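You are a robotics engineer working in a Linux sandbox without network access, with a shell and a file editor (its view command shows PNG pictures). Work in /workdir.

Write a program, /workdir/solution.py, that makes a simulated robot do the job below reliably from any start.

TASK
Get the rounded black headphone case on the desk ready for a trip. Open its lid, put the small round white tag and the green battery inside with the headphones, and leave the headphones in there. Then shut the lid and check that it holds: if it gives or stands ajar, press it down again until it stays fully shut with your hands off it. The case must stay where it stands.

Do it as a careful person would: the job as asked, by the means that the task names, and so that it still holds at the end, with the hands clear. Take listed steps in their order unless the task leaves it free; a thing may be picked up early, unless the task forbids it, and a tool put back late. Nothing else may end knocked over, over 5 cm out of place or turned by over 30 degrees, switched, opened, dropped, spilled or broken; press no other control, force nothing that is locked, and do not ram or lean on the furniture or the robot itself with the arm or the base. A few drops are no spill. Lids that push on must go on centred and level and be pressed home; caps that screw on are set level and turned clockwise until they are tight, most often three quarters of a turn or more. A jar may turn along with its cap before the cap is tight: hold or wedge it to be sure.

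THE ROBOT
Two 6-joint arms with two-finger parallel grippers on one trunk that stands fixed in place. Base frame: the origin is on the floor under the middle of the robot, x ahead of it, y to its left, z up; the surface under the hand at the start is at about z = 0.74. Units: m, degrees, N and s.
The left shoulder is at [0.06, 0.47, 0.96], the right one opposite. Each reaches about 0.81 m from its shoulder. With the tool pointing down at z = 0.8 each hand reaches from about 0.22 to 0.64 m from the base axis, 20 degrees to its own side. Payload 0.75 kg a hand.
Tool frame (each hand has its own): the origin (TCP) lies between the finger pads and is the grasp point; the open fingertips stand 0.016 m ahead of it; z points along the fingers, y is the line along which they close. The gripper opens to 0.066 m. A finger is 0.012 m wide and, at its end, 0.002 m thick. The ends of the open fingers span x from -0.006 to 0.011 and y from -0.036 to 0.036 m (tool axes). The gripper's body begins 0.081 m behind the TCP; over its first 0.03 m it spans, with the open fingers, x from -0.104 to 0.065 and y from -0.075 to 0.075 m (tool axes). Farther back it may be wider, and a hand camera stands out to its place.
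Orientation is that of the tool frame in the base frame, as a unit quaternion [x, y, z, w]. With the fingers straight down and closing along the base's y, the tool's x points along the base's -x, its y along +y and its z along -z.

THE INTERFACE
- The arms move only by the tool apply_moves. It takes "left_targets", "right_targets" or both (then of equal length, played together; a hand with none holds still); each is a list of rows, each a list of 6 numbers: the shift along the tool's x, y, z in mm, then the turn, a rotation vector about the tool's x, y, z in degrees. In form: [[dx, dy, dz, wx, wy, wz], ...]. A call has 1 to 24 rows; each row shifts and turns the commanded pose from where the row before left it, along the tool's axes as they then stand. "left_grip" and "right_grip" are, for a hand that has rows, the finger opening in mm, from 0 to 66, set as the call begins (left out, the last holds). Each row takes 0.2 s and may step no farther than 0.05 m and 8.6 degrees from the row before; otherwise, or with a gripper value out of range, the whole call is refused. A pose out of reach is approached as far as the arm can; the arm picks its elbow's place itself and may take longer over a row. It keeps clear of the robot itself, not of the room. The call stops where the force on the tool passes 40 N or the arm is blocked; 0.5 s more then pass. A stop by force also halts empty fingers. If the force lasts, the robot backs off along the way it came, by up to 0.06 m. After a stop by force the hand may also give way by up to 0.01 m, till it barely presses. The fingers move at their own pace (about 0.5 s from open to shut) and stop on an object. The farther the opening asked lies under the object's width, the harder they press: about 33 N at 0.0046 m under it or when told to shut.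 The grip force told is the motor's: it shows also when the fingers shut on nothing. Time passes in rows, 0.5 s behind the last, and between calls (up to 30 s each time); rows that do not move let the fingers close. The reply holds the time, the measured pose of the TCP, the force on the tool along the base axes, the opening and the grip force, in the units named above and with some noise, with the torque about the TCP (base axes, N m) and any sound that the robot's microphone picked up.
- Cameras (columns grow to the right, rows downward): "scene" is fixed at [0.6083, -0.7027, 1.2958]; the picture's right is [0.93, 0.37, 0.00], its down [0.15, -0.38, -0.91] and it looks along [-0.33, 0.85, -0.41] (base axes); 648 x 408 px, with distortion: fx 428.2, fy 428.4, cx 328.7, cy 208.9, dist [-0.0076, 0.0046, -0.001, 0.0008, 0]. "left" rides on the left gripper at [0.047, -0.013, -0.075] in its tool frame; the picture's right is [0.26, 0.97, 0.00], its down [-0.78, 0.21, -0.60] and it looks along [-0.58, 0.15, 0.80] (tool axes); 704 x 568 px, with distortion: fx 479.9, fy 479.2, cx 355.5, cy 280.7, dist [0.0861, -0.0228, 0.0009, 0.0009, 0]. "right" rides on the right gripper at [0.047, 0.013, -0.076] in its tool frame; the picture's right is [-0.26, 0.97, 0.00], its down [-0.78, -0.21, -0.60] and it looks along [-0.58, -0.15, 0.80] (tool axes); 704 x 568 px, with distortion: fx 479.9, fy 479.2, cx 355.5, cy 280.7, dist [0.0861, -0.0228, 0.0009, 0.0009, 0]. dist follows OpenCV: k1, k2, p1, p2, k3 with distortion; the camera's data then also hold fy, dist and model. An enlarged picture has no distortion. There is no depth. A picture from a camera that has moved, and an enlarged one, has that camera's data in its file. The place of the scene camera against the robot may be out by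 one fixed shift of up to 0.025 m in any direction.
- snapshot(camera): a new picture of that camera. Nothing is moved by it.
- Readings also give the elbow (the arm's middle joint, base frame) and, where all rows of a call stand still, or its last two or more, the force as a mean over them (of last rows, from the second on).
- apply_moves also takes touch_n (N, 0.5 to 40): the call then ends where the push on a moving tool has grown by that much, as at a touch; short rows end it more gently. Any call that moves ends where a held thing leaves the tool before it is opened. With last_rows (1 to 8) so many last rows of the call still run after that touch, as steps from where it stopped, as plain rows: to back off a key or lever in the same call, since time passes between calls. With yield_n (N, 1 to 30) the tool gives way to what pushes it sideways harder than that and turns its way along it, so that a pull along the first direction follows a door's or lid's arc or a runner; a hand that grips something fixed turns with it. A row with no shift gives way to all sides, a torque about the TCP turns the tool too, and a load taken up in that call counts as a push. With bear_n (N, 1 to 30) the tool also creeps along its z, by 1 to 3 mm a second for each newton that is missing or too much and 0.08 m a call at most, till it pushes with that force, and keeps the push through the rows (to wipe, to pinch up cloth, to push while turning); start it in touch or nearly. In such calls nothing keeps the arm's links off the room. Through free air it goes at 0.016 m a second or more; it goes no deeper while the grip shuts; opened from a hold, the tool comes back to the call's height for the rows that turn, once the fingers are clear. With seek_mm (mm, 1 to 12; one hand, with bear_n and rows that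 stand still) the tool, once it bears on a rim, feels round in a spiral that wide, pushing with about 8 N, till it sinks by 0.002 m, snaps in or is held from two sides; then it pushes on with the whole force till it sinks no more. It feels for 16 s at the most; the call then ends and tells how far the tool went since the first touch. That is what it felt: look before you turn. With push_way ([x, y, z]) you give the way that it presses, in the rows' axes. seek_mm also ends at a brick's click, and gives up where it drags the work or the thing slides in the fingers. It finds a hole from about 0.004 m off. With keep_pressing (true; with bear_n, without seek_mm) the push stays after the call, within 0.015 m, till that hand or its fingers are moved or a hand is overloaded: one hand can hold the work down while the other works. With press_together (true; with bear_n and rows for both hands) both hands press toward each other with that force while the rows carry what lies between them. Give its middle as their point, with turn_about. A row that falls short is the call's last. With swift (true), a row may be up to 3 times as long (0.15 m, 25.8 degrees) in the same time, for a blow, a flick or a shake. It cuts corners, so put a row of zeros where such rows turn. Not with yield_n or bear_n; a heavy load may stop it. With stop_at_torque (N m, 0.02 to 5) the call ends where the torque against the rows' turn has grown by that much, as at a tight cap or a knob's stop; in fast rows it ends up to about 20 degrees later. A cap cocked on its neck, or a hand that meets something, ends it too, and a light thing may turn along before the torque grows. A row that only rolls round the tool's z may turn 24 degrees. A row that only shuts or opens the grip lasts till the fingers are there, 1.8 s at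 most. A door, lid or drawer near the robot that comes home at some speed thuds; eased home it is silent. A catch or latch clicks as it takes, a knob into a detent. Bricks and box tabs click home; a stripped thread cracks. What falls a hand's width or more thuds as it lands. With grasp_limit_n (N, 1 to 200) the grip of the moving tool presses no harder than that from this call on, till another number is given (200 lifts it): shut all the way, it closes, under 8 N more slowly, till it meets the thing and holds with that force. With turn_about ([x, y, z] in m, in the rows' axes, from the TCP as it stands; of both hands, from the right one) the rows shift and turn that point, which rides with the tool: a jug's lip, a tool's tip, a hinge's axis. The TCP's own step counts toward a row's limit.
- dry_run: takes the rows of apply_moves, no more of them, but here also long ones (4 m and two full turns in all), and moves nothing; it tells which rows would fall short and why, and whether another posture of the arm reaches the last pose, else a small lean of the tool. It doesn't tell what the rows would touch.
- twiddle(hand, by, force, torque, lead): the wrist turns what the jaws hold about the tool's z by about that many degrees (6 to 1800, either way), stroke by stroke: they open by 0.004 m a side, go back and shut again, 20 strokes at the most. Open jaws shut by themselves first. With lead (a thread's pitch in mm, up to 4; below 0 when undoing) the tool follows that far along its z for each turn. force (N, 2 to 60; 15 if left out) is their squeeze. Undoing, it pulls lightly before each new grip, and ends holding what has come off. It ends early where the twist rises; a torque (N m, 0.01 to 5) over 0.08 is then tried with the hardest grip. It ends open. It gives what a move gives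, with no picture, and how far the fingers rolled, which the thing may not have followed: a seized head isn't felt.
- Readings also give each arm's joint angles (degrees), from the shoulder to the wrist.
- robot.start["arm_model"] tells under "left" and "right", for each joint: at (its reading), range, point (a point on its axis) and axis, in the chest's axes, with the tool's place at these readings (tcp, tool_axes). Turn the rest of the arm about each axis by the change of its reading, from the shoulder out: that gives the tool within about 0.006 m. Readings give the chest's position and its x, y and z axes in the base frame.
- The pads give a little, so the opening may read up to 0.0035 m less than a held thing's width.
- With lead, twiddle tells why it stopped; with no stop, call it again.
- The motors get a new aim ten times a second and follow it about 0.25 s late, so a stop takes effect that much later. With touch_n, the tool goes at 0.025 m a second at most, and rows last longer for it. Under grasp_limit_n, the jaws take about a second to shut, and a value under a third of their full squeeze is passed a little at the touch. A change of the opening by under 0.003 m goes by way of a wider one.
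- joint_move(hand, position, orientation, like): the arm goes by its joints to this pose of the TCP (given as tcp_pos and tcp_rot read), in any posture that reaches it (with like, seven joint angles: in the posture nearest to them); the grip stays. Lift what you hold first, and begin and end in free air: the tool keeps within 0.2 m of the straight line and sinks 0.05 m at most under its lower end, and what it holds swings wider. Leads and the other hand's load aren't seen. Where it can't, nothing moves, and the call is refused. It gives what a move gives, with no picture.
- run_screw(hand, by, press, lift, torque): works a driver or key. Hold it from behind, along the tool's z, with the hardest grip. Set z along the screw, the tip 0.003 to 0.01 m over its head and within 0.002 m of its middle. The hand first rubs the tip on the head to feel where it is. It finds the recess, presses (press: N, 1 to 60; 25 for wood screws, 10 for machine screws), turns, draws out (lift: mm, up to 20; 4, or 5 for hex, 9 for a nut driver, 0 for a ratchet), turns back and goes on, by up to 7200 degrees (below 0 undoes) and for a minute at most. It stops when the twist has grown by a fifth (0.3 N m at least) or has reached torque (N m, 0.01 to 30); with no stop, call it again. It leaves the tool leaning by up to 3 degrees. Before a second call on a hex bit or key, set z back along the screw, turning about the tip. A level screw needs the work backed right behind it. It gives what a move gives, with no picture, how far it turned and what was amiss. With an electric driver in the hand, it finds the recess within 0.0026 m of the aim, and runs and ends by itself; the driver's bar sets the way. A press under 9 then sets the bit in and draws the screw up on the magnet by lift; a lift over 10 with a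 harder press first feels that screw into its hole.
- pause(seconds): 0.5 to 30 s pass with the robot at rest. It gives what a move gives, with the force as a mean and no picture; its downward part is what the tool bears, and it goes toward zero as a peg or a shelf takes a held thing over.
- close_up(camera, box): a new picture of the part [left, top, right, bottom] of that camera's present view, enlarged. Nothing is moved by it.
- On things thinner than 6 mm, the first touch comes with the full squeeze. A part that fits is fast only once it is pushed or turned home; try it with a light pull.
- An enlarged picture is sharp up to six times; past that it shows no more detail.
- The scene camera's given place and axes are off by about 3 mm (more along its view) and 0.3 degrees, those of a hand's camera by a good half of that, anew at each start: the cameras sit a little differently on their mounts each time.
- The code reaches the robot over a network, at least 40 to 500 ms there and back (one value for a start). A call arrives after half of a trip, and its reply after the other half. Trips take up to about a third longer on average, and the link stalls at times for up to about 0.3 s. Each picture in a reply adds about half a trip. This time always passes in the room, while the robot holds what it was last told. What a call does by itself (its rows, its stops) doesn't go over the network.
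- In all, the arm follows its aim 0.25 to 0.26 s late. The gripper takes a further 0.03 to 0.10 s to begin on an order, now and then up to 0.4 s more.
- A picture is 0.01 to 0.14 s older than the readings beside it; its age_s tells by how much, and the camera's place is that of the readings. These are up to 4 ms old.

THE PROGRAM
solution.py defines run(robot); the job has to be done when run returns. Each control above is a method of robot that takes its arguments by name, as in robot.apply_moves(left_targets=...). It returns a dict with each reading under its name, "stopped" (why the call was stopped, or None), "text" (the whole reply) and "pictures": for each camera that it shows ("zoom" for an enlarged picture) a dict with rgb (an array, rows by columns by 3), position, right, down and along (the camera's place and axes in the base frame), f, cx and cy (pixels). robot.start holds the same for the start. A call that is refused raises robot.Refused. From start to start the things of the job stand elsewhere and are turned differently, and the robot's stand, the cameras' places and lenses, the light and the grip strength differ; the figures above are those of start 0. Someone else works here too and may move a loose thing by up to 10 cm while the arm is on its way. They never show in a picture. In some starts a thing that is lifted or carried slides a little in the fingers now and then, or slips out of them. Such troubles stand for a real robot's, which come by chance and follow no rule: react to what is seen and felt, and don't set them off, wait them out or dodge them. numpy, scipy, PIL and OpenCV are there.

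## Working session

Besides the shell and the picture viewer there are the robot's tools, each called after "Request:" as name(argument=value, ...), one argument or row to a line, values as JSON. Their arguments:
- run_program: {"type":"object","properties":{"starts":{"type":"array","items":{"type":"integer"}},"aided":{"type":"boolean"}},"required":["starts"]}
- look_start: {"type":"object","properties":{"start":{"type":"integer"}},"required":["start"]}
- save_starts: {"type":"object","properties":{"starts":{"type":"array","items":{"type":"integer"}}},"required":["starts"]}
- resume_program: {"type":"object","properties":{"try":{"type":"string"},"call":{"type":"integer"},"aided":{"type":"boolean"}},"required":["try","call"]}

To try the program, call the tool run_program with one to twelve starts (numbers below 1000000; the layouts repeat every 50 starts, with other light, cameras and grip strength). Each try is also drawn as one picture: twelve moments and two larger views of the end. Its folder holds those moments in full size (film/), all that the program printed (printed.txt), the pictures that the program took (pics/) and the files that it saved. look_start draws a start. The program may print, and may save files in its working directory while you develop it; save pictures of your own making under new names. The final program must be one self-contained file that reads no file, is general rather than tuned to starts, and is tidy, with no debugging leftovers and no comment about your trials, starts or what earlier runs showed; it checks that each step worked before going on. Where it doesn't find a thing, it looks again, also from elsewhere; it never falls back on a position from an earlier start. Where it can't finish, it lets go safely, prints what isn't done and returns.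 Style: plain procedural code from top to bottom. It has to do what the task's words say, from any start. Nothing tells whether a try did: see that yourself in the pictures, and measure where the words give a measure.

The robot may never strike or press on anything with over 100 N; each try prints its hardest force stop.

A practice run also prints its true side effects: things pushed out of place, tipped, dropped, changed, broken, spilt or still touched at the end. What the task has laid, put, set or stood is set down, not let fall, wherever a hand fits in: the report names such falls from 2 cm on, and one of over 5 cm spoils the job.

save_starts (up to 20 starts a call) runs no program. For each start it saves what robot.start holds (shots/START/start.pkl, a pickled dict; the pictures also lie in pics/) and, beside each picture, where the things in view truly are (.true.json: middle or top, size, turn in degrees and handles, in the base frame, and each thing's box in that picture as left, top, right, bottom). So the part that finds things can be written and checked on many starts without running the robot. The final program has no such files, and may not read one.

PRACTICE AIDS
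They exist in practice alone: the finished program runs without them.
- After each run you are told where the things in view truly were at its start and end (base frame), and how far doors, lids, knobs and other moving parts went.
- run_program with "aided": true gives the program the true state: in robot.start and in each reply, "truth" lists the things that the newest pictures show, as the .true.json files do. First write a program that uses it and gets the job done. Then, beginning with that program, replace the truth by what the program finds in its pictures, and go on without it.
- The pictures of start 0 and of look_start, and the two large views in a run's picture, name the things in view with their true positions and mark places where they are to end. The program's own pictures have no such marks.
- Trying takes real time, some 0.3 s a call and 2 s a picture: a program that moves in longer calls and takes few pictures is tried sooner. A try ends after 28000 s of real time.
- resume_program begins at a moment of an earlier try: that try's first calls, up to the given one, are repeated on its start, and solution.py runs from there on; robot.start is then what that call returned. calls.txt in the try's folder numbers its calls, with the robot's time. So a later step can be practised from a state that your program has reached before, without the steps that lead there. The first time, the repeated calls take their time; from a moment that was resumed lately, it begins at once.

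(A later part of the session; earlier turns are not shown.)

Request:
run_program(
  starts=[1,2,3,4,7,8],
  aided=true,
)

```text
start 1: the program ran to its end; ended at 49 s after 32 calls; force stops 0; side effects: case lid is still touched; picture: runs/012_start1/film.png
truly, at the start (base frame, m): headphone case lid middle [0.511, -0.03, 0.816], turned to -0.0 degrees (shut 0.0, open 115.0); plastic token middle [0.396, 0.161, 0.742], turned -102.0 degrees; rechargeable battery middle [0.308, -0.145, 0.747], turned 26.0 degrees; headphone case middle [0.51, -0.03, 0.763], turned 0.0 degrees; curved monitor middle [0.715, 0.03, 1.043], turned to 0.0 degrees (shut -3.0, open 14.0)
truly, at the end (base frame, m): headphone case lid middle [0.511, -0.012, 0.834], turned to 9.9 degrees (shut 0.0, open 115.0); rechargeable battery middle [0.308, -0.145, 0.747], turned 26.0 degrees; travel headphones middle [0.511, -0.012, 0.758], turned -3.0 degrees; headphone case middle [0.51, -0.018, 0.763], turned -3.0 degrees; left mouse button middle [0.429, -0.452, 0.768], slid to -0.0 (shut 0.0, open 0.001); monitor stand middle [0.733, 0.032, 0.925], turned -89.0 degrees; computer mouse middle [0.402, -0.466, 0.76], turned -89.0 degrees; right mouse button middle [0.43, -0.482, 0.767], slid to -0.0 (shut 0.0, open 0.001); laptop enter key middle [0.475, 0.287, 0.751], slid to -0.0 (shut 0.0, open 0.001); curved monitor middle [0.715, 0.03, 1.043], turned to 0.0 degrees (shut -3.0, open 14.0); mouse pad middle [0.47, -0.504, 0.741], turned -93.0 degrees; drum reverb knob middle [0.463, -0.538, 0.804], turned to 90.0 degrees (shut 0.0, open 270.0); drum accent knob middle [0.425, -0.536, 0.804], turned to 90.0 degrees (shut 0.0, open 270.0); drum delay knob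 middle [0.501, -0.541, 0.804], turned to 90.0 degrees (shut 0.0, open 270.0); drum swing knob middle [0.387, -0.533, 0.804], turned to 90.0 degrees (shut 0.0, open 270.0); amplifier signal lead middle [0.882, -0.106, 0.744]
truly, parts that move: headphone case lid turns from 0 (shut) to 115 (open) degrees: -0 at the start, -0 to 9.9 on the way, 9.9 at the end; curved monitor turns from -3 (shut) to 14 (open) degrees: 0 at the start, 0 to 0 on the way, 0 at the end; laptop enter key slides from 0 (shut) to 1 (open) mm: -0 at the start, -0 to -0 on the way, -0 at the end; laptop lid turns from 0 (shut) to 130 (open) degrees: 24.4 at the start, 24.4 to 24.4 on the way, 24.4 at the end; laptop trackpad slides from 0 (shut) to 1 (open) mm: -0 at the start, -0 to -0 on the way, -0 at the end; left mouse button slides from 0 (shut) to 1 (open) mm: -0 at the start, -0 to -0 on the way, -0 at the end; right mouse button slides from 0 (shut) to 1 (open) mm: -0 at the start, -0 to -0 on the way, -0 at the end; drum reverb knob turns from 0 (shut) to 270 (open) degrees: 90 at the start, 90 to 90 on the way, 90 at the end
7.2, 24.9, 0.0, 74.8, -42.6, 60.1, -81.0] stop None []
L3 left t 16.2 p [0.3292 0.0256 0.9329] err mm [ -0.8  -0.5 -11.2] rot err [ 1.1  0.8 -0.4] F [11.5, -16.6, -1.1] gap 0.0659 gf 0.1 q [55.7, 17.4, 0.0, 97.1, 14.0, 36.2, 47.0] stop None []
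home left t 19.3 p [0.2757 0.1876 1.0993] err mm [ -0.1  -2.4 -10.6] rot err [ 0.6  1.1 -0.3] F [-1.1, 0.3, -10.6] gap 0.0659 gf 0.2 q [52.3, 1.0, 0.0, 81.3, 0.6, 99.7, 52.0] stop None []
R1 right t 21.4 p [ 0.3518 -0.1051  1.037 ] err mm [ 0.8 -0.   6.5] rot err [ 0.3 -0.6  0.1] F [3.2, 4.5, 6.8] gap 0.066 gf 0.2 q [41.4, 9.7, 0.0, 86.8, 25.6, 68.9, 34.7] stop None []
R2 right t 25.5 p [ 0.4704 -0.1183  1.0139] err mm [-2.3  1.4  6.7] rot err [ 0.7 -0.7  0.6] F [3.8, 1.9, 5.6] gap 0.066 gf 0.1 q [24.3, 19.0, 0.0, 93.4, 69.7, 54.0, 56.1] stop None []
R3 right t 27.7 p [ 0.4996 -0.1466  0.8821] err mm [0.1 4.3 6. ] rot err [ 0.6 -0.3  0.5] F [3.6, 0.6, 5.8] gap 0.066 gf 0.1 q [20.1, 33.5, 0.0, 97.3, 81.9, 50.7, 39.6] stop None []
R4 right t 34.4 p [ 0.4172 -0.206   0.9609] err mm [ -1.2  -2.  -13.9] rot err [-0.6  1.9 -0.5] F [-2.3, -2.0, -10.1] gap 0.066 gf 0.1 q [32.7, 18.5, 0.0, 84.4, 8.5, 77.6, -32.8] stop None []
R5 right t 36.2 p [ 0.475  -0.2046  0.8495] err mm [-4.1  0.1  1.5] rot err [0.2 0.4 0.3] F [-16.6, -6.9, 2.1] gap 0.066 gf 0.0 q [21.8, 36.2, 0.0, 81.7, 29.9, 67.3, -54.9] stop None []
pre right t 40.0 p [ 0.4993 -0.1804  0.8289] err mm [1.  4.4 6.6] rot err [ 0.7 -0.3  0.6] F [4.9, 1.5, 3.9] gap 0.066 gf 0.1 q [16.4, 38.3, 0.0, 105.1, 97.7, 51.0, -139.0] stop None []
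pre2 right t 42.0 p [ 0.4962 -0.1826  0.7749] err mm [-2.1  2.2  2.6] rot err [0.2 0.5 0.2] F [-12.8, -3.6, 8.9] gap 0.066 gf 0.1 q [16.4, 46.1, 0.0, 103.8, 102.4, 51.5, -146.1] stop None []
hook right t 44.1 p [ 0.5038 -0.1556  0.7718] err mm [-2.5 -0.8 -0.5] rot err [ 0.5  0.5 -0. ] F [-13.2, -7.2, 7.4] gap 0.0 gf 23.4 q [19.6, 48.2, 0.0, 99.6, 104.1, 49.6, -144.0] stop None []
    lid -0.0 [[0.505, -0.14, 0.791]] piv [0.513, 0.084, 0.786] case [0.509, -0.024, 0.763] -2.0 0
pop right t 45.4 p [ 0.5053 -0.1513  0.8325] err mm [ -1.   -0.5 -14.8] rot err [-0.2  1.7 -0.3] F [15.5, 5.8, -9.7] gap 0.0 gf 22.9 q [19.7, 40.0, 0.0, 101.7, 100.8, 49.9, -136.3] stop None []
    lid 9.9 [[0.504, -0.131, 0.83]] piv [0.515, 0.09, 0.786] case [0.51, -0.018, 0.763] -3.0 0
L3 left t 48.6 p [0.3311 0.0269 0.9544] err mm [ 1.1  0.8 10.3] rot err [-0.6 -0.7 -0. ] F [2.5, -3.0, 6.3] gap 0.0659 gf 0.1 q [55.6, 14.9, 0.0, 97.2, 13.2, 36.3, 47.8] stop None []

start 2: the program ran to its end; ended at 48 s after 32 calls; force stops 0; side effects: case lid is still touched; picture: runs/012_start2/film.png
truly, at the start (base frame, m): headphone case lid middle [0.561, -0.03, 0.816], turned to -0.0 degrees (shut 0.0, open 115.0); plastic token middle [0.428, -0.037, 0.742], turned -82.0 degrees; rechargeable battery middle [0.362, -0.036, 0.747], turned 135.0 degrees
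truly, at the end (base frame, m): headphone case lid middle [0.562, -0.017, 0.838], turned to 12.5 degrees (shut 0.0, open 115.0); plastic token middle [0.428, -0.037, 0.742], turned -82.0 degrees; rechargeable battery middle [0.362, -0.036, 0.747], turned 135.0 degrees; travel headphones middle [0.562, -0.019, 0.758], turned 1.0 degrees; headphone case middle [0.561, -0.026, 0.763], turned 0.0 degrees; monitor stand middle [0.783, 0.032, 0.925], turned -89.0 degrees; computer mouse middle [0.452, -0.466, 0.76], turned -89.0 degrees; curved monitor middle [0.765, 0.03, 1.043], turned to 0.0 degrees (shut -3.0, open 14.0); drum machine lead middle [0.708, -0.461, 0.752]; laptop enter key middle [0.525, 0.287, 0.751], slid to -0.0 (shut 0.0, open 0.001); mouse pad middle [0.52, -0.504, 0.741], turned -93.0 degrees; amplifier signal lead middle [0.932, -0.106, 0.744]; laptop lid middle [0.49, 0.405, 0.805], turned to 24.4 degrees (shut 0.0, open 130.0); laptop trackpad middle [0.412, 0.4, 0.751], slid to -0.0 (shut 0.0, open 0.001); mini amplifier middle [0.859, -0.45, 0.756], turned -90.0 degrees; laptop space bar middle [0.48, 0.404, 0.751], slid to -0.0 (shut 0.0, open 0.001)
truly, parts that move: headphone case lid turns from 0 (shut) to 115 (open) degrees: -0 at the start, -0 to 12.5 on the way, 12.5 at the end; curved monitor turns from -3 (shut) to 14 (open) degrees: 0 at the start, 0 to 0 on the way, 0 at the end; laptop enter key slides from 0 (shut) to 1 (open) mm: -0 at the start, -0 to -0 on the way, -0 at the end; laptop lid turns from 0 (shut) to 130 (open) degrees: 24.4 at the start, 24.4 to 24.4 on the way, 24.4 at the end; interface line knob turns from 0 (shut) to 270 (open) degrees: 100 at the start, 100 to 100 on the way, 100 at the end; interface output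 knob turns from 0 (shut) to 270 (open) degrees: 170 at the start, 170 to 170 on the way, 170 at the end; laptop trackpad slides from 0 (shut) to 1 (open) mm: -0 at the start, -0 to -0 on the way, -0 at the end; interface gain knob turns from 0 (shut) to 270 (open) degrees: 0 at the start, 0 to 0 on the way, 0 at the end
, 0.0, 64.3, -39.6, 60.3, -88.2] stop None []
L3 left t 17.2 p [0.3799 0.0253 0.93  ] err mm [ -0.1  -0.8 -14.1] rot err [ 1.5  0.9 -0.1] F [13.3, -16.3, -1.7] gap 0.0659 gf 0.1 q [50.4, 23.1, 0.0, 88.7, 16.6, 40.3, 41.1] stop None []
home left t 19.9 p [0.2648 0.2202 1.102 ] err mm [ 0.8 -1.6 -8.2] rot err [ 0.2  1.  -0.3] F [1.8, -3.4, -5.1] gap 0.0659 gf 0.0 q [50.4, -5.3, 0.0, 88.1, 0.6, 98.9, 50.0] stop None []
R1 right t 21.7 p [ 0.4009 -0.1065  1.0377] err mm [-0.1 -1.4  7.2] rot err [ 0.4 -0.6 -0.2] F [-0.1, 0.1, 5.6] gap 0.066 gf 0.1 q [37.1, 17.0, 0.0, 76.3, 26.0, 73.5, 32.2] stop None []
R2 right t 25.4 p [ 0.5212 -0.1181  1.0134] err mm [-1.5  1.6  6.2] rot err [ 0.4 -0.8  0.6] F [0.7, -0.2, 4.9] gap 0.066 gf 0.1 q [21.9, 27.4, 0.0, 79.7, 65.9, 57.8, 61.1] stop None []
R3 right t 27.6 p [ 0.5487 -0.1484  0.8829] err mm [-0.8  2.5  6.8] rot err [ 0.5 -0.3  0.3] F [2.3, -0.1, 5.1] gap 0.066 gf 0.0 q [17.9, 40.3, 0.0, 83.8, 75.8, 53.5, 47.5] stop None []
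R4 right t 34.7 p [ 0.4681 -0.205   0.9565] err mm [ -0.3  -1.  -18.3] rot err [-0.9  2.1 -0.6] F [2.0, -0.3, -7.8] gap 0.066 gf 0.0 q [29.7, 27.9, 0.0, 70.4, 8.2, 83.0, -34.9] stop None []
R5 right t 36.4 p [ 0.5262 -0.2049  0.8497] err mm [-2.9 -0.2  1.7] rot err [0.2 0.4 0.3] F [-20.2, -5.8, 1.7] gap 0.066 gf 0.0 q [19.8, 45.5, 0.0, 64.2, 28.2, 75.4, -52.4] stop None []
pre right t 40.0 p [ 0.5428 -0.1816  0.8074] err mm [ -5.5   3.2 -14.9] rot err [0.2 2.  0.6] F [15.0, 4.2, -11.2] gap 0.066 gf 0.0 q [14.7, 46.3, 0.0, 92.3, 90.8, 51.5, -129.8] stop None []
pre2 right t 41.9 p [ 0.5457 -0.1815  0.7755] err mm [-2.6  3.3  3.2] rot err [0.5 0.5 0.4] F [-13.5, -4.0, 8.2] gap 0.066 gf 0.0 q [14.6, 51.3, 0.0, 90.7, 94.9, 51.7, -136.1] stop None []
hook right t 44.0 p [ 0.557  -0.1562  0.7737] err mm [ 0.7 -1.4  1.4] rot err [ 0.5  0.1 -0.1] F [-14.8, -8.3, 7.2] gap 0.0002 gf 20.6 q [17.5, 53.5, 0.0, 85.8, 95.4, 49.2, -133.2] stop None []
    lid -0.0 [[0.562, -0.143, 0.791]] piv [0.56, 0.082, 0.786] case [0.561, -0.027, 0.763] 1.0 0
pop right t 45.1 p [ 0.5549 -0.1512  0.8281] err mm [ -1.4  -0.4 -19.2] rot err [-0.5  1.9 -0.1] F [15.8, 5.6, -10.6] gap 0.0002 gf 20.2 q [17.7, 46.5, 0.0, 88.1, 92.9, 50.2, -126.6] stop None []
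    lid 12.5 [[0.562, -0.136, 0.84]] piv [0.56, 0.083, 0.786] case [0.561, -0.026, 0.763] 0.0 0
L3 left t 48.1 p [0.3792 0.0253 0.951 ] err mm [-0.8 -0.8  6.9] rot err [-0.3 -0.  -0.1] F [-1.3, 0.6, 4.4] gap 0.0659 gf 0.1 q [50.4, 20.8, 0.0, 88.8, 16.9, 40.6, 41.2] stop None []

start 3: the program ran to its end; ended at 51 s after 32 calls; force stops 0; side effects: none; picture: runs/012_start3/film.png
truly, at the start (base frame, m): headphone case lid middle [0.511, 0.02, 0.816], turned to -0.0 degrees (shut 0.0, open 115.0); plastic token middle [0.447, 0.228, 0.742], turned -140.0 degrees; rechargeable battery middle [0.289, -0.082, 0.747], turned -47.0 degrees; curved monitor middle [0.715, 0.08, 1.043], turned to 0.0 degrees (shut -3.0, open 14.0); laptop enter key middle [0.475, 0.337, 0.751], slid to -0.0 (shut 0.0, open 0.001); laptop lid middle [0.44, 0.455, 0.805], turned to 24.4 degrees (shut 0.0, open 130.0); headphone case middle [0.51, 0.02, 0.763], turned 0.0 degrees
truly, at the end (base frame, m): headphone case lid middle [0.511, 0.019, 0.816], turned to -0.0 degrees (shut 0.0, open 115.0); rechargeable battery middle [0.289, -0.082, 0.747], turned -47.0 degrees; headphone case middle [0.51, 0.02, 0.763], turned 0.0 degrees; monitor stand middle [0.733, 0.082, 0.925], turned -89.0 degrees; curved monitor middle [0.715, 0.08, 1.043], turned to 0.0 degrees (shut -3.0, open 14.0); mouse pad middle [0.47, -0.454, 0.741], turned -93.0 degrees; amplifier signal lead middle [0.882, -0.056, 0.744]; laptop lid middle [0.44, 0.455, 0.805], turned to 24.4 degrees (shut 0.0, open 130.0); laptop trackpad middle [0.362, 0.45, 0.751], slid to -0.0 (shut 0.0, open 0.001); laptop middle [0.428, 0.454, 0.746], turned 8.0 degrees
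truly, parts that move: headphone case lid turns from 0 (shut) to 115 (open) degrees: -0 at the start, -0 to -0 on the way, -0 at the end; curved monitor turns from -3 (shut) to 14 (open) degrees: 0 at the start, 0 to 0 on the way, 0 at the end; laptop enter key slides from 0 (shut) to 1 (open) mm: -0 at the start, -0 to -0 on the way, -0 at the end; laptop lid turns from 0 (shut) to 130 (open) degrees: 24.4 at the start, 24.4 to 24.4 on the way, 24.4 at the end; laptop space bar slides from 0 (shut) to 1 (open) mm: -0 at the start, -0 to -0 on the way, -0 at the end; laptop trackpad slides from 0 (shut) to 1 (open) mm: -0 at the start, -0 to -0 on the way, -0 at the end; interface line knob turns from 0 (shut) to 270 (open) degrees: 100 at the start, 100 to 100 on the way, 100 at the end; interface output knob turns from 0 (shut) to 270 (open) degrees: 170 at the start, 170 to 170 on the way, 170 at the end
 [53.8, 17.0, 0.0, 87.2, -43.6, 54.8, -80.1] stop None []
L3 left t 20.1 p [0.3305 0.0752 0.9346] err mm [ 0.5 -0.9 -9.5] rot err [ 1.   0.6 -0.6] F [11.6, -14.2, -0.7] gap 0.066 gf 0.0 q [51.3, 10.6, 0.0, 106.9, 18.5, 34.2, 38.9] stop None []
home left t 23.0 p [0.3077 0.2753 1.1022] err mm [ 0.  -1.2 -8.6] rot err [ 0.3  0.9 -0.2] F [-0.7, -0.4, -8.8] gap 0.066 gf 0.0 q [38.1, -7.0, 0.0, 89.9, 0.2, 98.6, 37.8] stop None []
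R1 right t 25.2 p [ 0.3516 -0.0536  1.0207] err mm [ 0.6  1.5 -9.8] rot err [-1.   1.  -0.2] F [14.0, 14.7, 4.0] gap 0.0661 gf 0.1 q [46.4, 18.3, 0.0, 77.2, 24.0, 69.5, 41.1] stop None []
R2 right t 29.2 p [ 0.4721 -0.0689  1.0148] err mm [-0.6  0.8  7.6] rot err [ 0.4 -0.8  0.5] F [2.9, 1.9, 6.6] gap 0.0661 gf 0.0 q [30.0, 23.1, 0.0, 86.5, 67.9, 49.7, 62.0] stop None []
R3 right t 30.9 p [ 0.4991 -0.0979  0.8847] err mm [-0.4  3.   8.6] rot err [ 0.9 -0.6  0.5] F [3.8, 1.2, 4.7] gap 0.0661 gf 0.0 q [25.8, 35.9, 0.0, 92.3, 83.2, 46.7, 43.3] stop None []
R4 right t 37.5 p [ 0.4173 -0.155   0.9602] err mm [ -1.1  -1.  -14.6] rot err [-0.9  1.7 -0.5] F [-1.4, -1.5, -9.5] gap 0.0661 gf 0.1 q [38.1, 24.4, 0.0, 75.3, 8.1, 80.0, -26.9] stop None []
R5 right t 39.2 p [ 0.4759 -0.1546  0.8512] err mm [-3.2  0.1  3.2] rot err [-0.1  0.5  0.2] F [-18.8, -9.3, 2.3] gap 0.0661 gf 0.2 q [27.1, 40.0, 0.0, 74.1, 29.5, 68.3, -48.4] stop None []
pre right t 42.9 p [ 0.4992 -0.1299  0.8293] err mm [0.9 4.9 7. ] rot err [ 1.  -0.2  0.5] F [5.5, 2.2, 1.9] gap 0.0661 gf 0.0 q [22.9, 40.3, 0.0, 100.7, 101.6, 46.9, -136.7] stop None []
pre2 right t 44.7 p [ 0.4966 -0.1335  0.7765] err mm [-1.7  1.3  4.2] rot err [ 0.1  0.4 -0.1] F [-12.8, -5.5, 8.0] gap 0.0661 gf 0.2 q [22.8, 47.4, 0.0, 99.7, 106.7, 47.3, -143.8] stop None []
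hook right t 46.8 p [ 0.506  -0.1031  0.7764] err mm [-0.3  1.7  4.1] rot err [0.6 0.  0. ] F [-13.9, -8.0, 7.1] gap 0.0 gf 20.8 q [25.9, 49.8, 0.0, 94.1, 107.2, 45.1, -140.9] stop None []
    lid -0.0 [[0.51, -0.097, 0.791]] piv [0.51, 0.128, 0.786] case [0.51, 0.02, 0.763] 0.0 0
pop right t 47.9 p [ 0.506  -0.0996  0.8333] err mm [ -0.3   1.2 -14. ] rot err [-0.4  1.2 -0.3] F [13.2, 7.5, -8.9] gap 0.0 gf 21.3 q [26.0, 42.3, 0.0, 96.2, 103.7, 45.1, -133.9] stop None []
    lid -0.0 [[0.51, -0.097, 0.791]] piv [0.51, 0.128, 0.786] case [0.51, 0.02, 0.763] 0.0 0
L3 left t 51.0 p [0.3328 0.0763 0.9508] err mm [2.8 0.2 6.7] rot err [-0.4 -0.8 -0.1] F [3.1, -1.5, 7.4] gap 0.066 gf 0.1 q [51.0, 8.6, 0.0, 107.0, 18.5, 34.2, 39.1] stop None []

start 4: the program ran to its end; ended at 51 s after 32 calls; force stops 0; side effects: case was pushed out of place; case lid is still touched; picture: runs/012_start4/film.png
truly, at the start (base frame, m): headphone case lid middle [0.561, 0.019, 0.816], turned to -0.0 degrees (shut 0.0, open 115.0); plastic token middle [0.413, 0.111, 0.742], turned -132.0 degrees; rechargeable battery middle [0.475, -0.175, 0.747], turned 39.0 degrees
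truly, at the end (base frame, m): headphone case lid middle [0.561, 0.035, 0.829], turned to 0.6 degrees (shut 0.0, open 115.0); plastic token middle [0.413, 0.111, 0.742], turned -132.0 degrees; rechargeable battery middle [0.475, -0.175, 0.747], turned 39.0 degrees; headphone case middle [0.56, 0.027, 0.776], turned 0.0 degrees; monitor stand middle [0.783, 0.082, 0.925], turned -89.0 degrees; curved monitor middle [0.765, 0.079, 1.043], turned to 0.0 degrees (shut -3.0, open 14.0); mouse pad middle [0.52, -0.454, 0.741], turned -93.0 degrees; amplifier signal lead middle [0.932, -0.056, 0.744]; laptop lid middle [0.49, 0.455, 0.805], turned to 24.4 degrees (shut 0.0, open 130.0); laptop trackpad middle [0.412, 0.45, 0.751], slid to -0.0 (shut 0.0, open 0.001); laptop middle [0.478, 0.454, 0.746], turned 8.0 degrees
truly, parts that move: headphone case lid turns from 0 (shut) to 115 (open) degrees: -0 at the start, -0 to 0.6 on the way, 0.6 at the end; curved monitor turns from -3 (shut) to 14 (open) degrees: 0 at the start, 0 to 0 on the way, 0 at the end; laptop enter key slides from 0 (shut) to 1 (open) mm: -0 at the start, -0 to -0 on the way, -0 at the end; laptop lid turns from 0 (shut) to 130 (open) degrees: 24.4 at the start, 24.4 to 24.4 on the way, 24.4 at the end; laptop trackpad slides from 0 (shut) to 1 (open) mm: -0 at the start, -0 to -0 on the way, -0 at the end; interface line knob turns from 0 (shut) to 270 (open) degrees: 100 at the start, 100 to 100 on the way, 100 at the end; interface gain knob turns from 0 (shut) to 270 (open) degrees: 0 at the start, 0 to 0 on the way, 0 at the end; laptop space bar slides from 0 (shut) to 1 (open) mm: -0 at the start, -0 to -0 on the way, -0 at the end
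 78.4, -40.8, 53.7, -87.0] stop None []
L3 left t 19.0 p [0.3788 0.0754 0.934 ] err mm [ -1.2  -0.7 -10.1] rot err [ 0.9  0.9 -0.3] F [11.4, -12.2, -2.3] gap 0.0661 gf 0.1 q [46.0, 16.0, 0.0, 99.0, 21.4, 38.3, 32.8] stop None []
home left t 22.0 p [0.3135 0.2618 1.1028] err mm [-1.1 -3.  -7.6] rot err [ 0.2  0.9 -0.5] F [-0.9, -0.3, -8.2] gap 0.0661 gf 0.0 q [39.3, -4.5, 0.0, 87.1, 0.2, 98.9, 38.7] stop None []
R1 right t 24.0 p [ 0.3991 -0.0547  1.0361] err mm [-1.9  0.4  5.6] rot err [-0.  -0.1 -0.2] F [-1.1, -1.4, 4.5] gap 0.0661 gf 0.0 q [42.2, 24.3, 0.0, 65.1, 24.3, 75.3, 38.9] stop None []
R2 right t 27.8 p [ 0.5213 -0.0683  1.0138] err mm [-1.4  1.4  6.6] rot err [ 0.7 -0.7  0.6] F [4.0, 1.1, 6.4] gap 0.0661 gf 0.0 q [27.2, 31.6, 0.0, 72.6, 64.4, 54.6, 66.7] stop None []
R3 right t 29.9 p [ 0.5499 -0.0969  0.8828] err mm [0.4 4.  6.7] rot err [ 0.6 -0.2  0.4] F [4.4, 1.2, 5.1] gap 0.0661 gf 0.0 q [23.4, 43.5, 0.0, 77.4, 75.4, 49.8, 52.9] stop None []
R4 right t 37.1 p [ 0.4683 -0.1556  0.9549] err mm [ -0.1  -1.6 -19.9] rot err [-1.1  2.4 -0.4] F [4.4, 3.1, -5.9] gap 0.0661 gf 0.1 q [34.4, 34.3, 0.0, 59.8, 8.3, 86.8, -29.8] stop None []
R5 right t 38.8 p [ 0.5255 -0.1545  0.8491] err mm [-3.6  0.2  1.1] rot err [0.3 0.3 0.1] F [-16.4, -7.9, 3.0] gap 0.0661 gf 0.1 q [24.7, 49.6, 0.0, 56.3, 28.3, 76.2, -46.3] stop None []
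pre right t 42.4 p [ 0.5423 -0.1316  0.8034] err mm [ -6.    3.2 -18.9] rot err [-0.2  2.1  0.5] F [17.2, 6.4, -11.8] gap 0.0661 gf 0.1 q [20.7, 48.7, 0.0, 87.7, 93.0, 47.2, -126.7] stop None []
pre2 right t 44.3 p [ 0.5451 -0.1324  0.7753] err mm [-3.2  2.4  3. ] rot err [ 0.1  0.5 -0. ] F [-14.4, -5.5, 8.7] gap 0.0661 gf 0.0 q [20.6, 52.8, 0.0, 86.7, 97.6, 47.1, -133.1] stop None []
hook right t 46.4 p [ 0.556  -0.1059  0.7759] err mm [-0.3 -1.1  3.6] rot err [ 0.2  0.3 -0.2] F [-17.4, -10.5, 8.8] gap 0.0001 gf 17.1 q [23.2, 55.2, 0.0, 80.7, 96.6, 44.8, -128.8] stop None []
    lid -0.0 [[0.562, -0.095, 0.791]] piv [0.56, 0.13, 0.786] case [0.561, 0.022, 0.763] 1.0 0
pop right t 47.6 p [ 0.5538 -0.1028  0.8241] err mm [ -2.5  -2.  -23.2] rot err [-1.   2.  -0.3] F [16.8, 9.0, -12.5] gap 0.0001 gf 17.6 q [23.2, 49.1, 0.0, 83.0, 94.2, 45.7, -123.3] stop None []
    lid 0.6 [[0.561, -0.083, 0.824]] piv [0.56, 0.138, 0.782] case [0.56, 0.027, 0.776] 0.0 9
L3 left t 50.7 p [0.382  0.076  0.9499] err mm [ 2.  -0.1  5.8] rot err [-0.4 -0.3 -0. ] F [2.7, -0.8, 6.8] gap 0.0661 gf 0.1 q [45.5, 14.4, 0.0, 98.7, 21.7, 38.5, 32.6] stop None []

start 7: the program ran to its end; ended at 47 s after 30 calls; force stops 0; side effects: case was pushed out of place; case lid is still touched; picture: runs/012_start7/film.png
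truly, at the start (base frame, m): headphone case lid middle [0.511, -0.081, 0.816], turned to -0.0 degrees (shut 0.0, open 115.0); plastic token middle [0.345, -0.038, 0.742], turned 116.0 degrees; rechargeable battery middle [0.349, -0.1, 0.747], turned -89.0 degrees; laptop enter key middle [0.475, 0.237, 0.751], slid to -0.0 (shut 0.0, open 0.001); headphone case middle [0.51, -0.08, 0.763], turned 0.0 degrees; laptop lid middle [0.44, 0.355, 0.805], turned to 24.4 degrees (shut 0.0, open 130.0); curved monitor middle [0.715, -0.021, 1.043], turned to 0.0 degrees (shut -3.0, open 14.0)
truly, at the end (base frame, m): headphone case lid middle [0.512, -0.058, 0.832], turned to 0.5 degrees (shut 0.0, open 115.0); plastic token middle [0.345, -0.038, 0.742], turned 116.0 degrees; rechargeable battery middle [0.349, -0.1, 0.747], turned -89.0 degrees; headphone case middle [0.511, -0.069, 0.779], turned 0.0 degrees; monitor input button middle [0.674, -0.426, 0.845], slid to -0.0 (shut 0.0, open 0.002); monitor power button middle [0.67, -0.456, 0.846], slid to -0.0 (shut 0.0, open 0.002); monitor stand middle [0.733, -0.018, 0.925], turned -89.0 degrees; curved monitor middle [0.715, -0.021, 1.043], turned to 0.0 degrees (shut -3.0, open 14.0); drum machine lead middle [0.658, -0.511, 0.752]; laptop enter key middle [0.475, 0.237, 0.751], slid to -0.0 (shut 0.0, open 0.001); amplifier power switch middle [0.751, -0.458, 0.75], slid to -0.0 (shut 0.0, open 0.012); mouse pad middle [0.47, -0.554, 0.741], turned -93.0 degrees; amplifier signal lead middle [0.882, -0.156, 0.744]; laptop lid middle [0.44, 0.355, 0.805], turned to 24.4 degrees (shut 0.0, open 130.0); laptop trackpad middle [0.362, 0.35, 0.751], slid to -0.0 (shut 0.0, open 0.001); mini amplifier middle [0.809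, -0.5, 0.756], turned -90.0 degrees
truly, parts that move: headphone case lid turns from 0 (shut) to 115 (open) degrees: -0 at the start, -0 to 0.5 on the way, 0.5 at the end; laptop enter key slides from 0 (shut) to 1 (open) mm: -0 at the start, -0 to -0 on the way, -0 at the end; laptop lid turns from 0 (shut) to 130 (open) degrees: 24.4 at the start, 24.4 to 24.4 on the way, 24.4 at the end; curved monitor turns from -3 (shut) to 14 (open) degrees: 0 at the start, 0 to 0 on the way, 0 at the end; interface line knob turns from 0 (shut) to 270 (open) degrees: 100 at the start, 100 to 100 on the way, 100 at the end; interface output knob turns from 0 (shut) to 270 (open) degrees: 170 at the start, 170 to 170 on the way, 170 at the end; laptop space bar slides from 0 (shut) to 1 (open) mm: -0 at the start, -0 to -0 on the way, -0 at the end; laptop trackpad slides from 0 (shut) to 1 (open) mm: -0 at the start, -0 to -0 on the way, -0 at the end
 0.0, 59.1, -41.2, 66.9, -83.0] stop None []
L3 left t 13.8 p [ 0.3289 -0.0252  0.9296] err mm [ -1.1  -1.3 -14.5] rot err [ 1.3  0.8 -0.5] F [9.6, -18.4, -0.9] gap 0.0662 gf 0.1 q [59.2, 25.2, 0.0, 85.4, 10.1, 39.5, 53.5] stop None []
home left t 16.9 p [0.2824 0.1694 1.1006] err mm [ 0.8 -2.7 -8.7] rot err [0.6 0.9 0.1] F [0.4, -0.6, -5.8] gap 0.0662 gf 0.1 q [53.4, 4.7, 0.0, 76.5, 0.3, 100.7, 53.3] stop None []
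R1 right t 18.9 p [ 0.3513 -0.1556  1.0368] err mm [ 0.3 -0.5  6.3] rot err [ 0.3 -0.6  0.1] F [0.2, 0.6, 6.8] gap 0.0663 gf 0.1 q [35.7, 3.7, 0.0, 94.7, 27.0, 69.7, 28.3] stop None []
R2 right t 23.2 p [ 0.471  -0.1677  1.0139] err mm [-1.7  2.   6.8] rot err [ 0.4 -0.5  0.4] F [1.1, -0.3, 6.3] gap 0.0663 gf 0.1 q [18.1, 15.9, 0.0, 97.9, 69.2, 58.6, 52.5] stop None []
R3 right t 25.4 p [ 0.4993 -0.1979  0.8825] err mm [-0.2  3.   6.4] rot err [ 0.8 -0.3  0.5] F [2.3, 0.3, 5.5] gap 0.0663 gf 0.1 q [13.6, 31.4, 0.0, 101.4, 79.7, 55.3, 36.1] stop None []
R4 right t 32.4 p [ 0.4183 -0.2537  0.9615] err mm [ -0.1   0.3 -13.3] rot err [-0.4  2.  -0.3] F [2.6, -0.3, -9.2] gap 0.0663 gf 0.1 q [27.1, 14.2, 0.0, 90.7, 8.7, 76.4, -38.8] stop None []
R5 right t 34.2 p [ 0.4755 -0.2515  0.8521] err mm [-3.6  3.2  4.1] rot err [0.2 0.4 0.3] F [-14.8, -4.5, 2.4] gap 0.0663 gf 0.0 q [16.6, 33.3, 0.0, 86.3, 29.4, 68.0, -60.2] stop None []
pre right t 37.9 p [ 0.4994 -0.23    0.8284] err mm [1.1 4.8 6.1] rot err [ 0.6 -0.5  0.5] F [1.6, 0.2, 5.7] gap 0.0663 gf 0.1 q [9.6, 37.1, 0.0, 108.2, 93.6, 55.0, -141.1] stop None []
pre2 right t 40.0 p [ 0.4967 -0.2318  0.7752] err mm [-1.6  3.   2.9] rot err [ 0.3  0.2 -0.1] F [-9.3, -1.8, 8.2] gap 0.0663 gf 0.1 q [9.6, 45.1, 0.0, 106.7, 98.0, 55.0, -148.1] stop None []
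hook right t 42.2 p [ 0.5057 -0.2053  0.7752] err mm [-0.6 -0.5  2.9] rot err [ 0.4  0.1 -0.2] F [-12.0, -5.5, 7.5] gap 0.0001 gf 16.1 q [13.0, 46.4, 0.0, 103.2, 99.6, 53.1, -145.7] stop None []
    lid -0.0 [[0.512, -0.191, 0.791]] piv [0.51, 0.034, 0.786] case [0.511, -0.075, 0.763] 0.0 0
pop right t 43.5 p [ 0.5053 -0.2014  0.8293] err mm [ -1.   -0.6 -18. ] rot err [-0.5  1.8 -0.4] F [13.4, 3.4, -13.1] gap 0.0001 gf 16.2 q [13.2, 38.8, 0.0, 105.2, 96.6, 53.8, -138.1] stop None []
    lid 0.4 [[0.513, -0.177, 0.831]] piv [0.51, 0.042, 0.78] case [0.511, -0.069, 0.779] 1.0 11
L3 left t 46.7 p [ 0.3316 -0.0221  0.9535] err mm [1.6 1.8 9.4] rot err [-0.3 -0.4  0.2] F [2.6, -0.6, 6.3] gap 0.0662 gf 0.0 q [59.0, 22.5, 0.0, 85.6, 9.3, 39.8, 54.4] stop None []

start 8: the program ran to its end; ended at 46 s after 32 calls; force stops 0; side effects: none; picture: runs/012_start8/film.png
truly, at the start (base frame, m): headphone case lid middle [0.561, -0.08, 0.816], turned to -0.0 degrees (shut 0.0, open 115.0); plastic token middle [0.331, 0.053, 0.742], turned 22.0 degrees; rechargeable battery middle [0.343, -0.148, 0.747], turned 89.0 degrees
truly, at the end (base frame, m): headphone case lid middle [0.561, -0.08, 0.816], turned to -0.0 degrees (shut 0.0, open 115.0); headphone case middle [0.56, -0.08, 0.763], turned 0.0 degrees; monitor stand middle [0.783, -0.018, 0.925], turned -89.0 degrees; curved monitor middle [0.765, -0.02, 1.043], turned to 0.0 degrees (shut -3.0, open 14.0); mouse pad middle [0.52, -0.554, 0.741], turned -93.0 degrees; laptop enter key middle [0.525, 0.237, 0.751], slid to -0.0 (shut 0.0, open 0.001); amplifier signal lead middle [0.932, -0.156, 0.744]; laptop lid middle [0.49, 0.355, 0.805], turned to 24.4 degrees (shut 0.0, open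 130.0); laptop trackpad middle [0.412, 0.35, 0.751], slid to -0.0 (shut 0.0, open 0.001); laptop middle [0.478, 0.354, 0.746], turned 8.0 degrees
truly, parts that move: headphone case lid turns from 0 (shut) to 115 (open) degrees: -0 at the start, -0 to -0 on the way, -0 at the end; curved monitor turns from -3 (shut) to 14 (open) degrees: 0 at the start, 0 to 0 on the way, 0 at the end; laptop enter key slides from 0 (shut) to 1 (open) mm: -0 at the start, -0 to -0 on the way, -0 at the end; laptop lid turns from 0 (shut) to 130 (open) degrees: 24.4 at the start, 24.4 to 24.4 on the way, 24.4 at the end; laptop trackpad slides from 0 (shut) to 1 (open) mm: -0 at the start, -0 to -0 on the way, -0 at the end; laptop space bar slides from 0 (shut) to 1 (open) mm: -0 at the start, -0 to -0 on the way, -0 at the end
3.0, 0.0, 45.2, -38.4, 68.6, -91.2] stop None []
L3 left t 14.8 p [ 0.3791 -0.0244  0.9278] err mm [ -0.9  -0.5 -16.3] rot err [ 1.3  0.8 -0.4] F [13.2, -19.0, -0.3] gap 0.0659 gf 0.1 q [54.2, 30.4, 0.0, 76.9, 12.8, 43.6, 47.7] stop None []
home left t 17.6 p [0.2746 0.192  1.1053] err mm [ 0.8 -4.6 -4.3] rot err [-0.2  0.1 -0.3] F [8.6, -12.9, 7.0] gap 0.0659 gf 0.1 q [52.3, -0.5, 0.0, 82.0, 0.1, 99.3, 52.0] stop None []
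R1 right t 19.3 p [ 0.4016 -0.1551  1.0358] err mm [ 0.6 -0.   5.3] rot err [ 0.1 -0.5 -0. ] F [2.6, 2.2, 7.6] gap 0.0658 gf 0.1 q [31.8, 11.8, 0.0, 84.0, 27.1, 73.8, 26.1] stop None []
R2 right t 23.0 p [ 0.5212 -0.1692  1.0107] err mm [-1.5  0.5  3.5] rot err [ 0.3 -0.3  0.7] F [-2.7, -1.6, 4.7] gap 0.0658 gf 0.1 q [16.0, 24.7, 0.0, 84.6, 66.2, 62.4, 56.5] stop None []
R3 right t 25.1 p [ 0.5509 -0.1972  0.8802] err mm [1.4 3.7 4.1] rot err [ 0.3 -0.4  0.5] F [4.3, 0.9, 5.1] gap 0.0658 gf 0.2 q [12.3, 38.9, 0.0, 87.1, 74.4, 57.5, 43.8] stop None []
R4 right t 32.5 p [ 0.4673 -0.2549  0.9579] err mm [ -1.1  -0.9 -16.9] rot err [-0.4  2.3 -0.6] F [-1.0, -2.1, -8.8] gap 0.0658 gf 0.2 q [24.2, 22.9, 0.0, 78.3, 8.5, 80.8, -40.7] stop None []
R5 right t 34.2 p [ 0.5245 -0.2531  0.8472] err mm [-4.6  1.6 -0.8] rot err [-0.   0.5  0.1] F [-21.3, -5.0, 2.3] gap 0.0658 gf 0.0 q [14.9, 42.4, 0.0, 70.6, 27.8, 74.6, -57.9] stop None []
pre right t 37.5 p [ 0.5497 -0.2311  0.8276] err mm [1.4 3.7 5.3] rot err [ 0.4 -0.6  0.7] F [5.4, 0.6, 3.9] gap 0.0658 gf 0.1 q [8.4, 43.0, 0.0, 94.7, 87.0, 55.7, -131.9] stop None []
pre2 right t 39.4 p [ 0.5457 -0.2327  0.774 ] err mm [-2.6  2.1  1.7] rot err [0.3 0.6 0.2] F [-14.3, -3.5, 8.6] gap 0.0658 gf 0.1 q [8.3, 50.2, 0.0, 93.5, 90.6, 55.3, -137.8] stop None []
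hook right t 41.5 p [ 0.5537 -0.2035  0.7732] err mm [-2.6  1.3  0.9] rot err [0.5 0.1 0.4] F [-15.1, -3.8, 8.3] gap 0.0002 gf 23.5 q [11.8, 51.8, 0.0, 89.9, 92.5, 53.2, -136.0] stop None []
    lid -0.0 [[0.56, -0.197, 0.791]] piv [0.56, 0.028, 0.786] case [0.56, -0.08, 0.763] 0.0 0
pop right t 42.6 p [ 0.5571 -0.1992  0.8304] err mm [  0.8   1.6 -16.9] rot err [-0.2  1.4 -0.4] F [16.3, 3.3, -9.7] gap 0.0002 gf 23.0 q [11.9, 44.8, 0.0, 91.5, 90.5, 54.3, -129.2] stop None []
    lid -0.0 [[0.56, -0.197, 0.791]] piv [0.56, 0.028, 0.786] case [0.56, -0.08, 0.763] 0.0 0
L3 left t 45.5 p [ 0.3783 -0.0202  0.9474] err mm [-1.7  3.7  3.3] rot err [ 0.2 -0.1  0.1] F [-9.0, 14.1, 0.6] gap 0.0659 gf 0.1 q [54.1, 27.8, 0.0, 77.9, 12.5, 43.7, 48.3] stop None []
```

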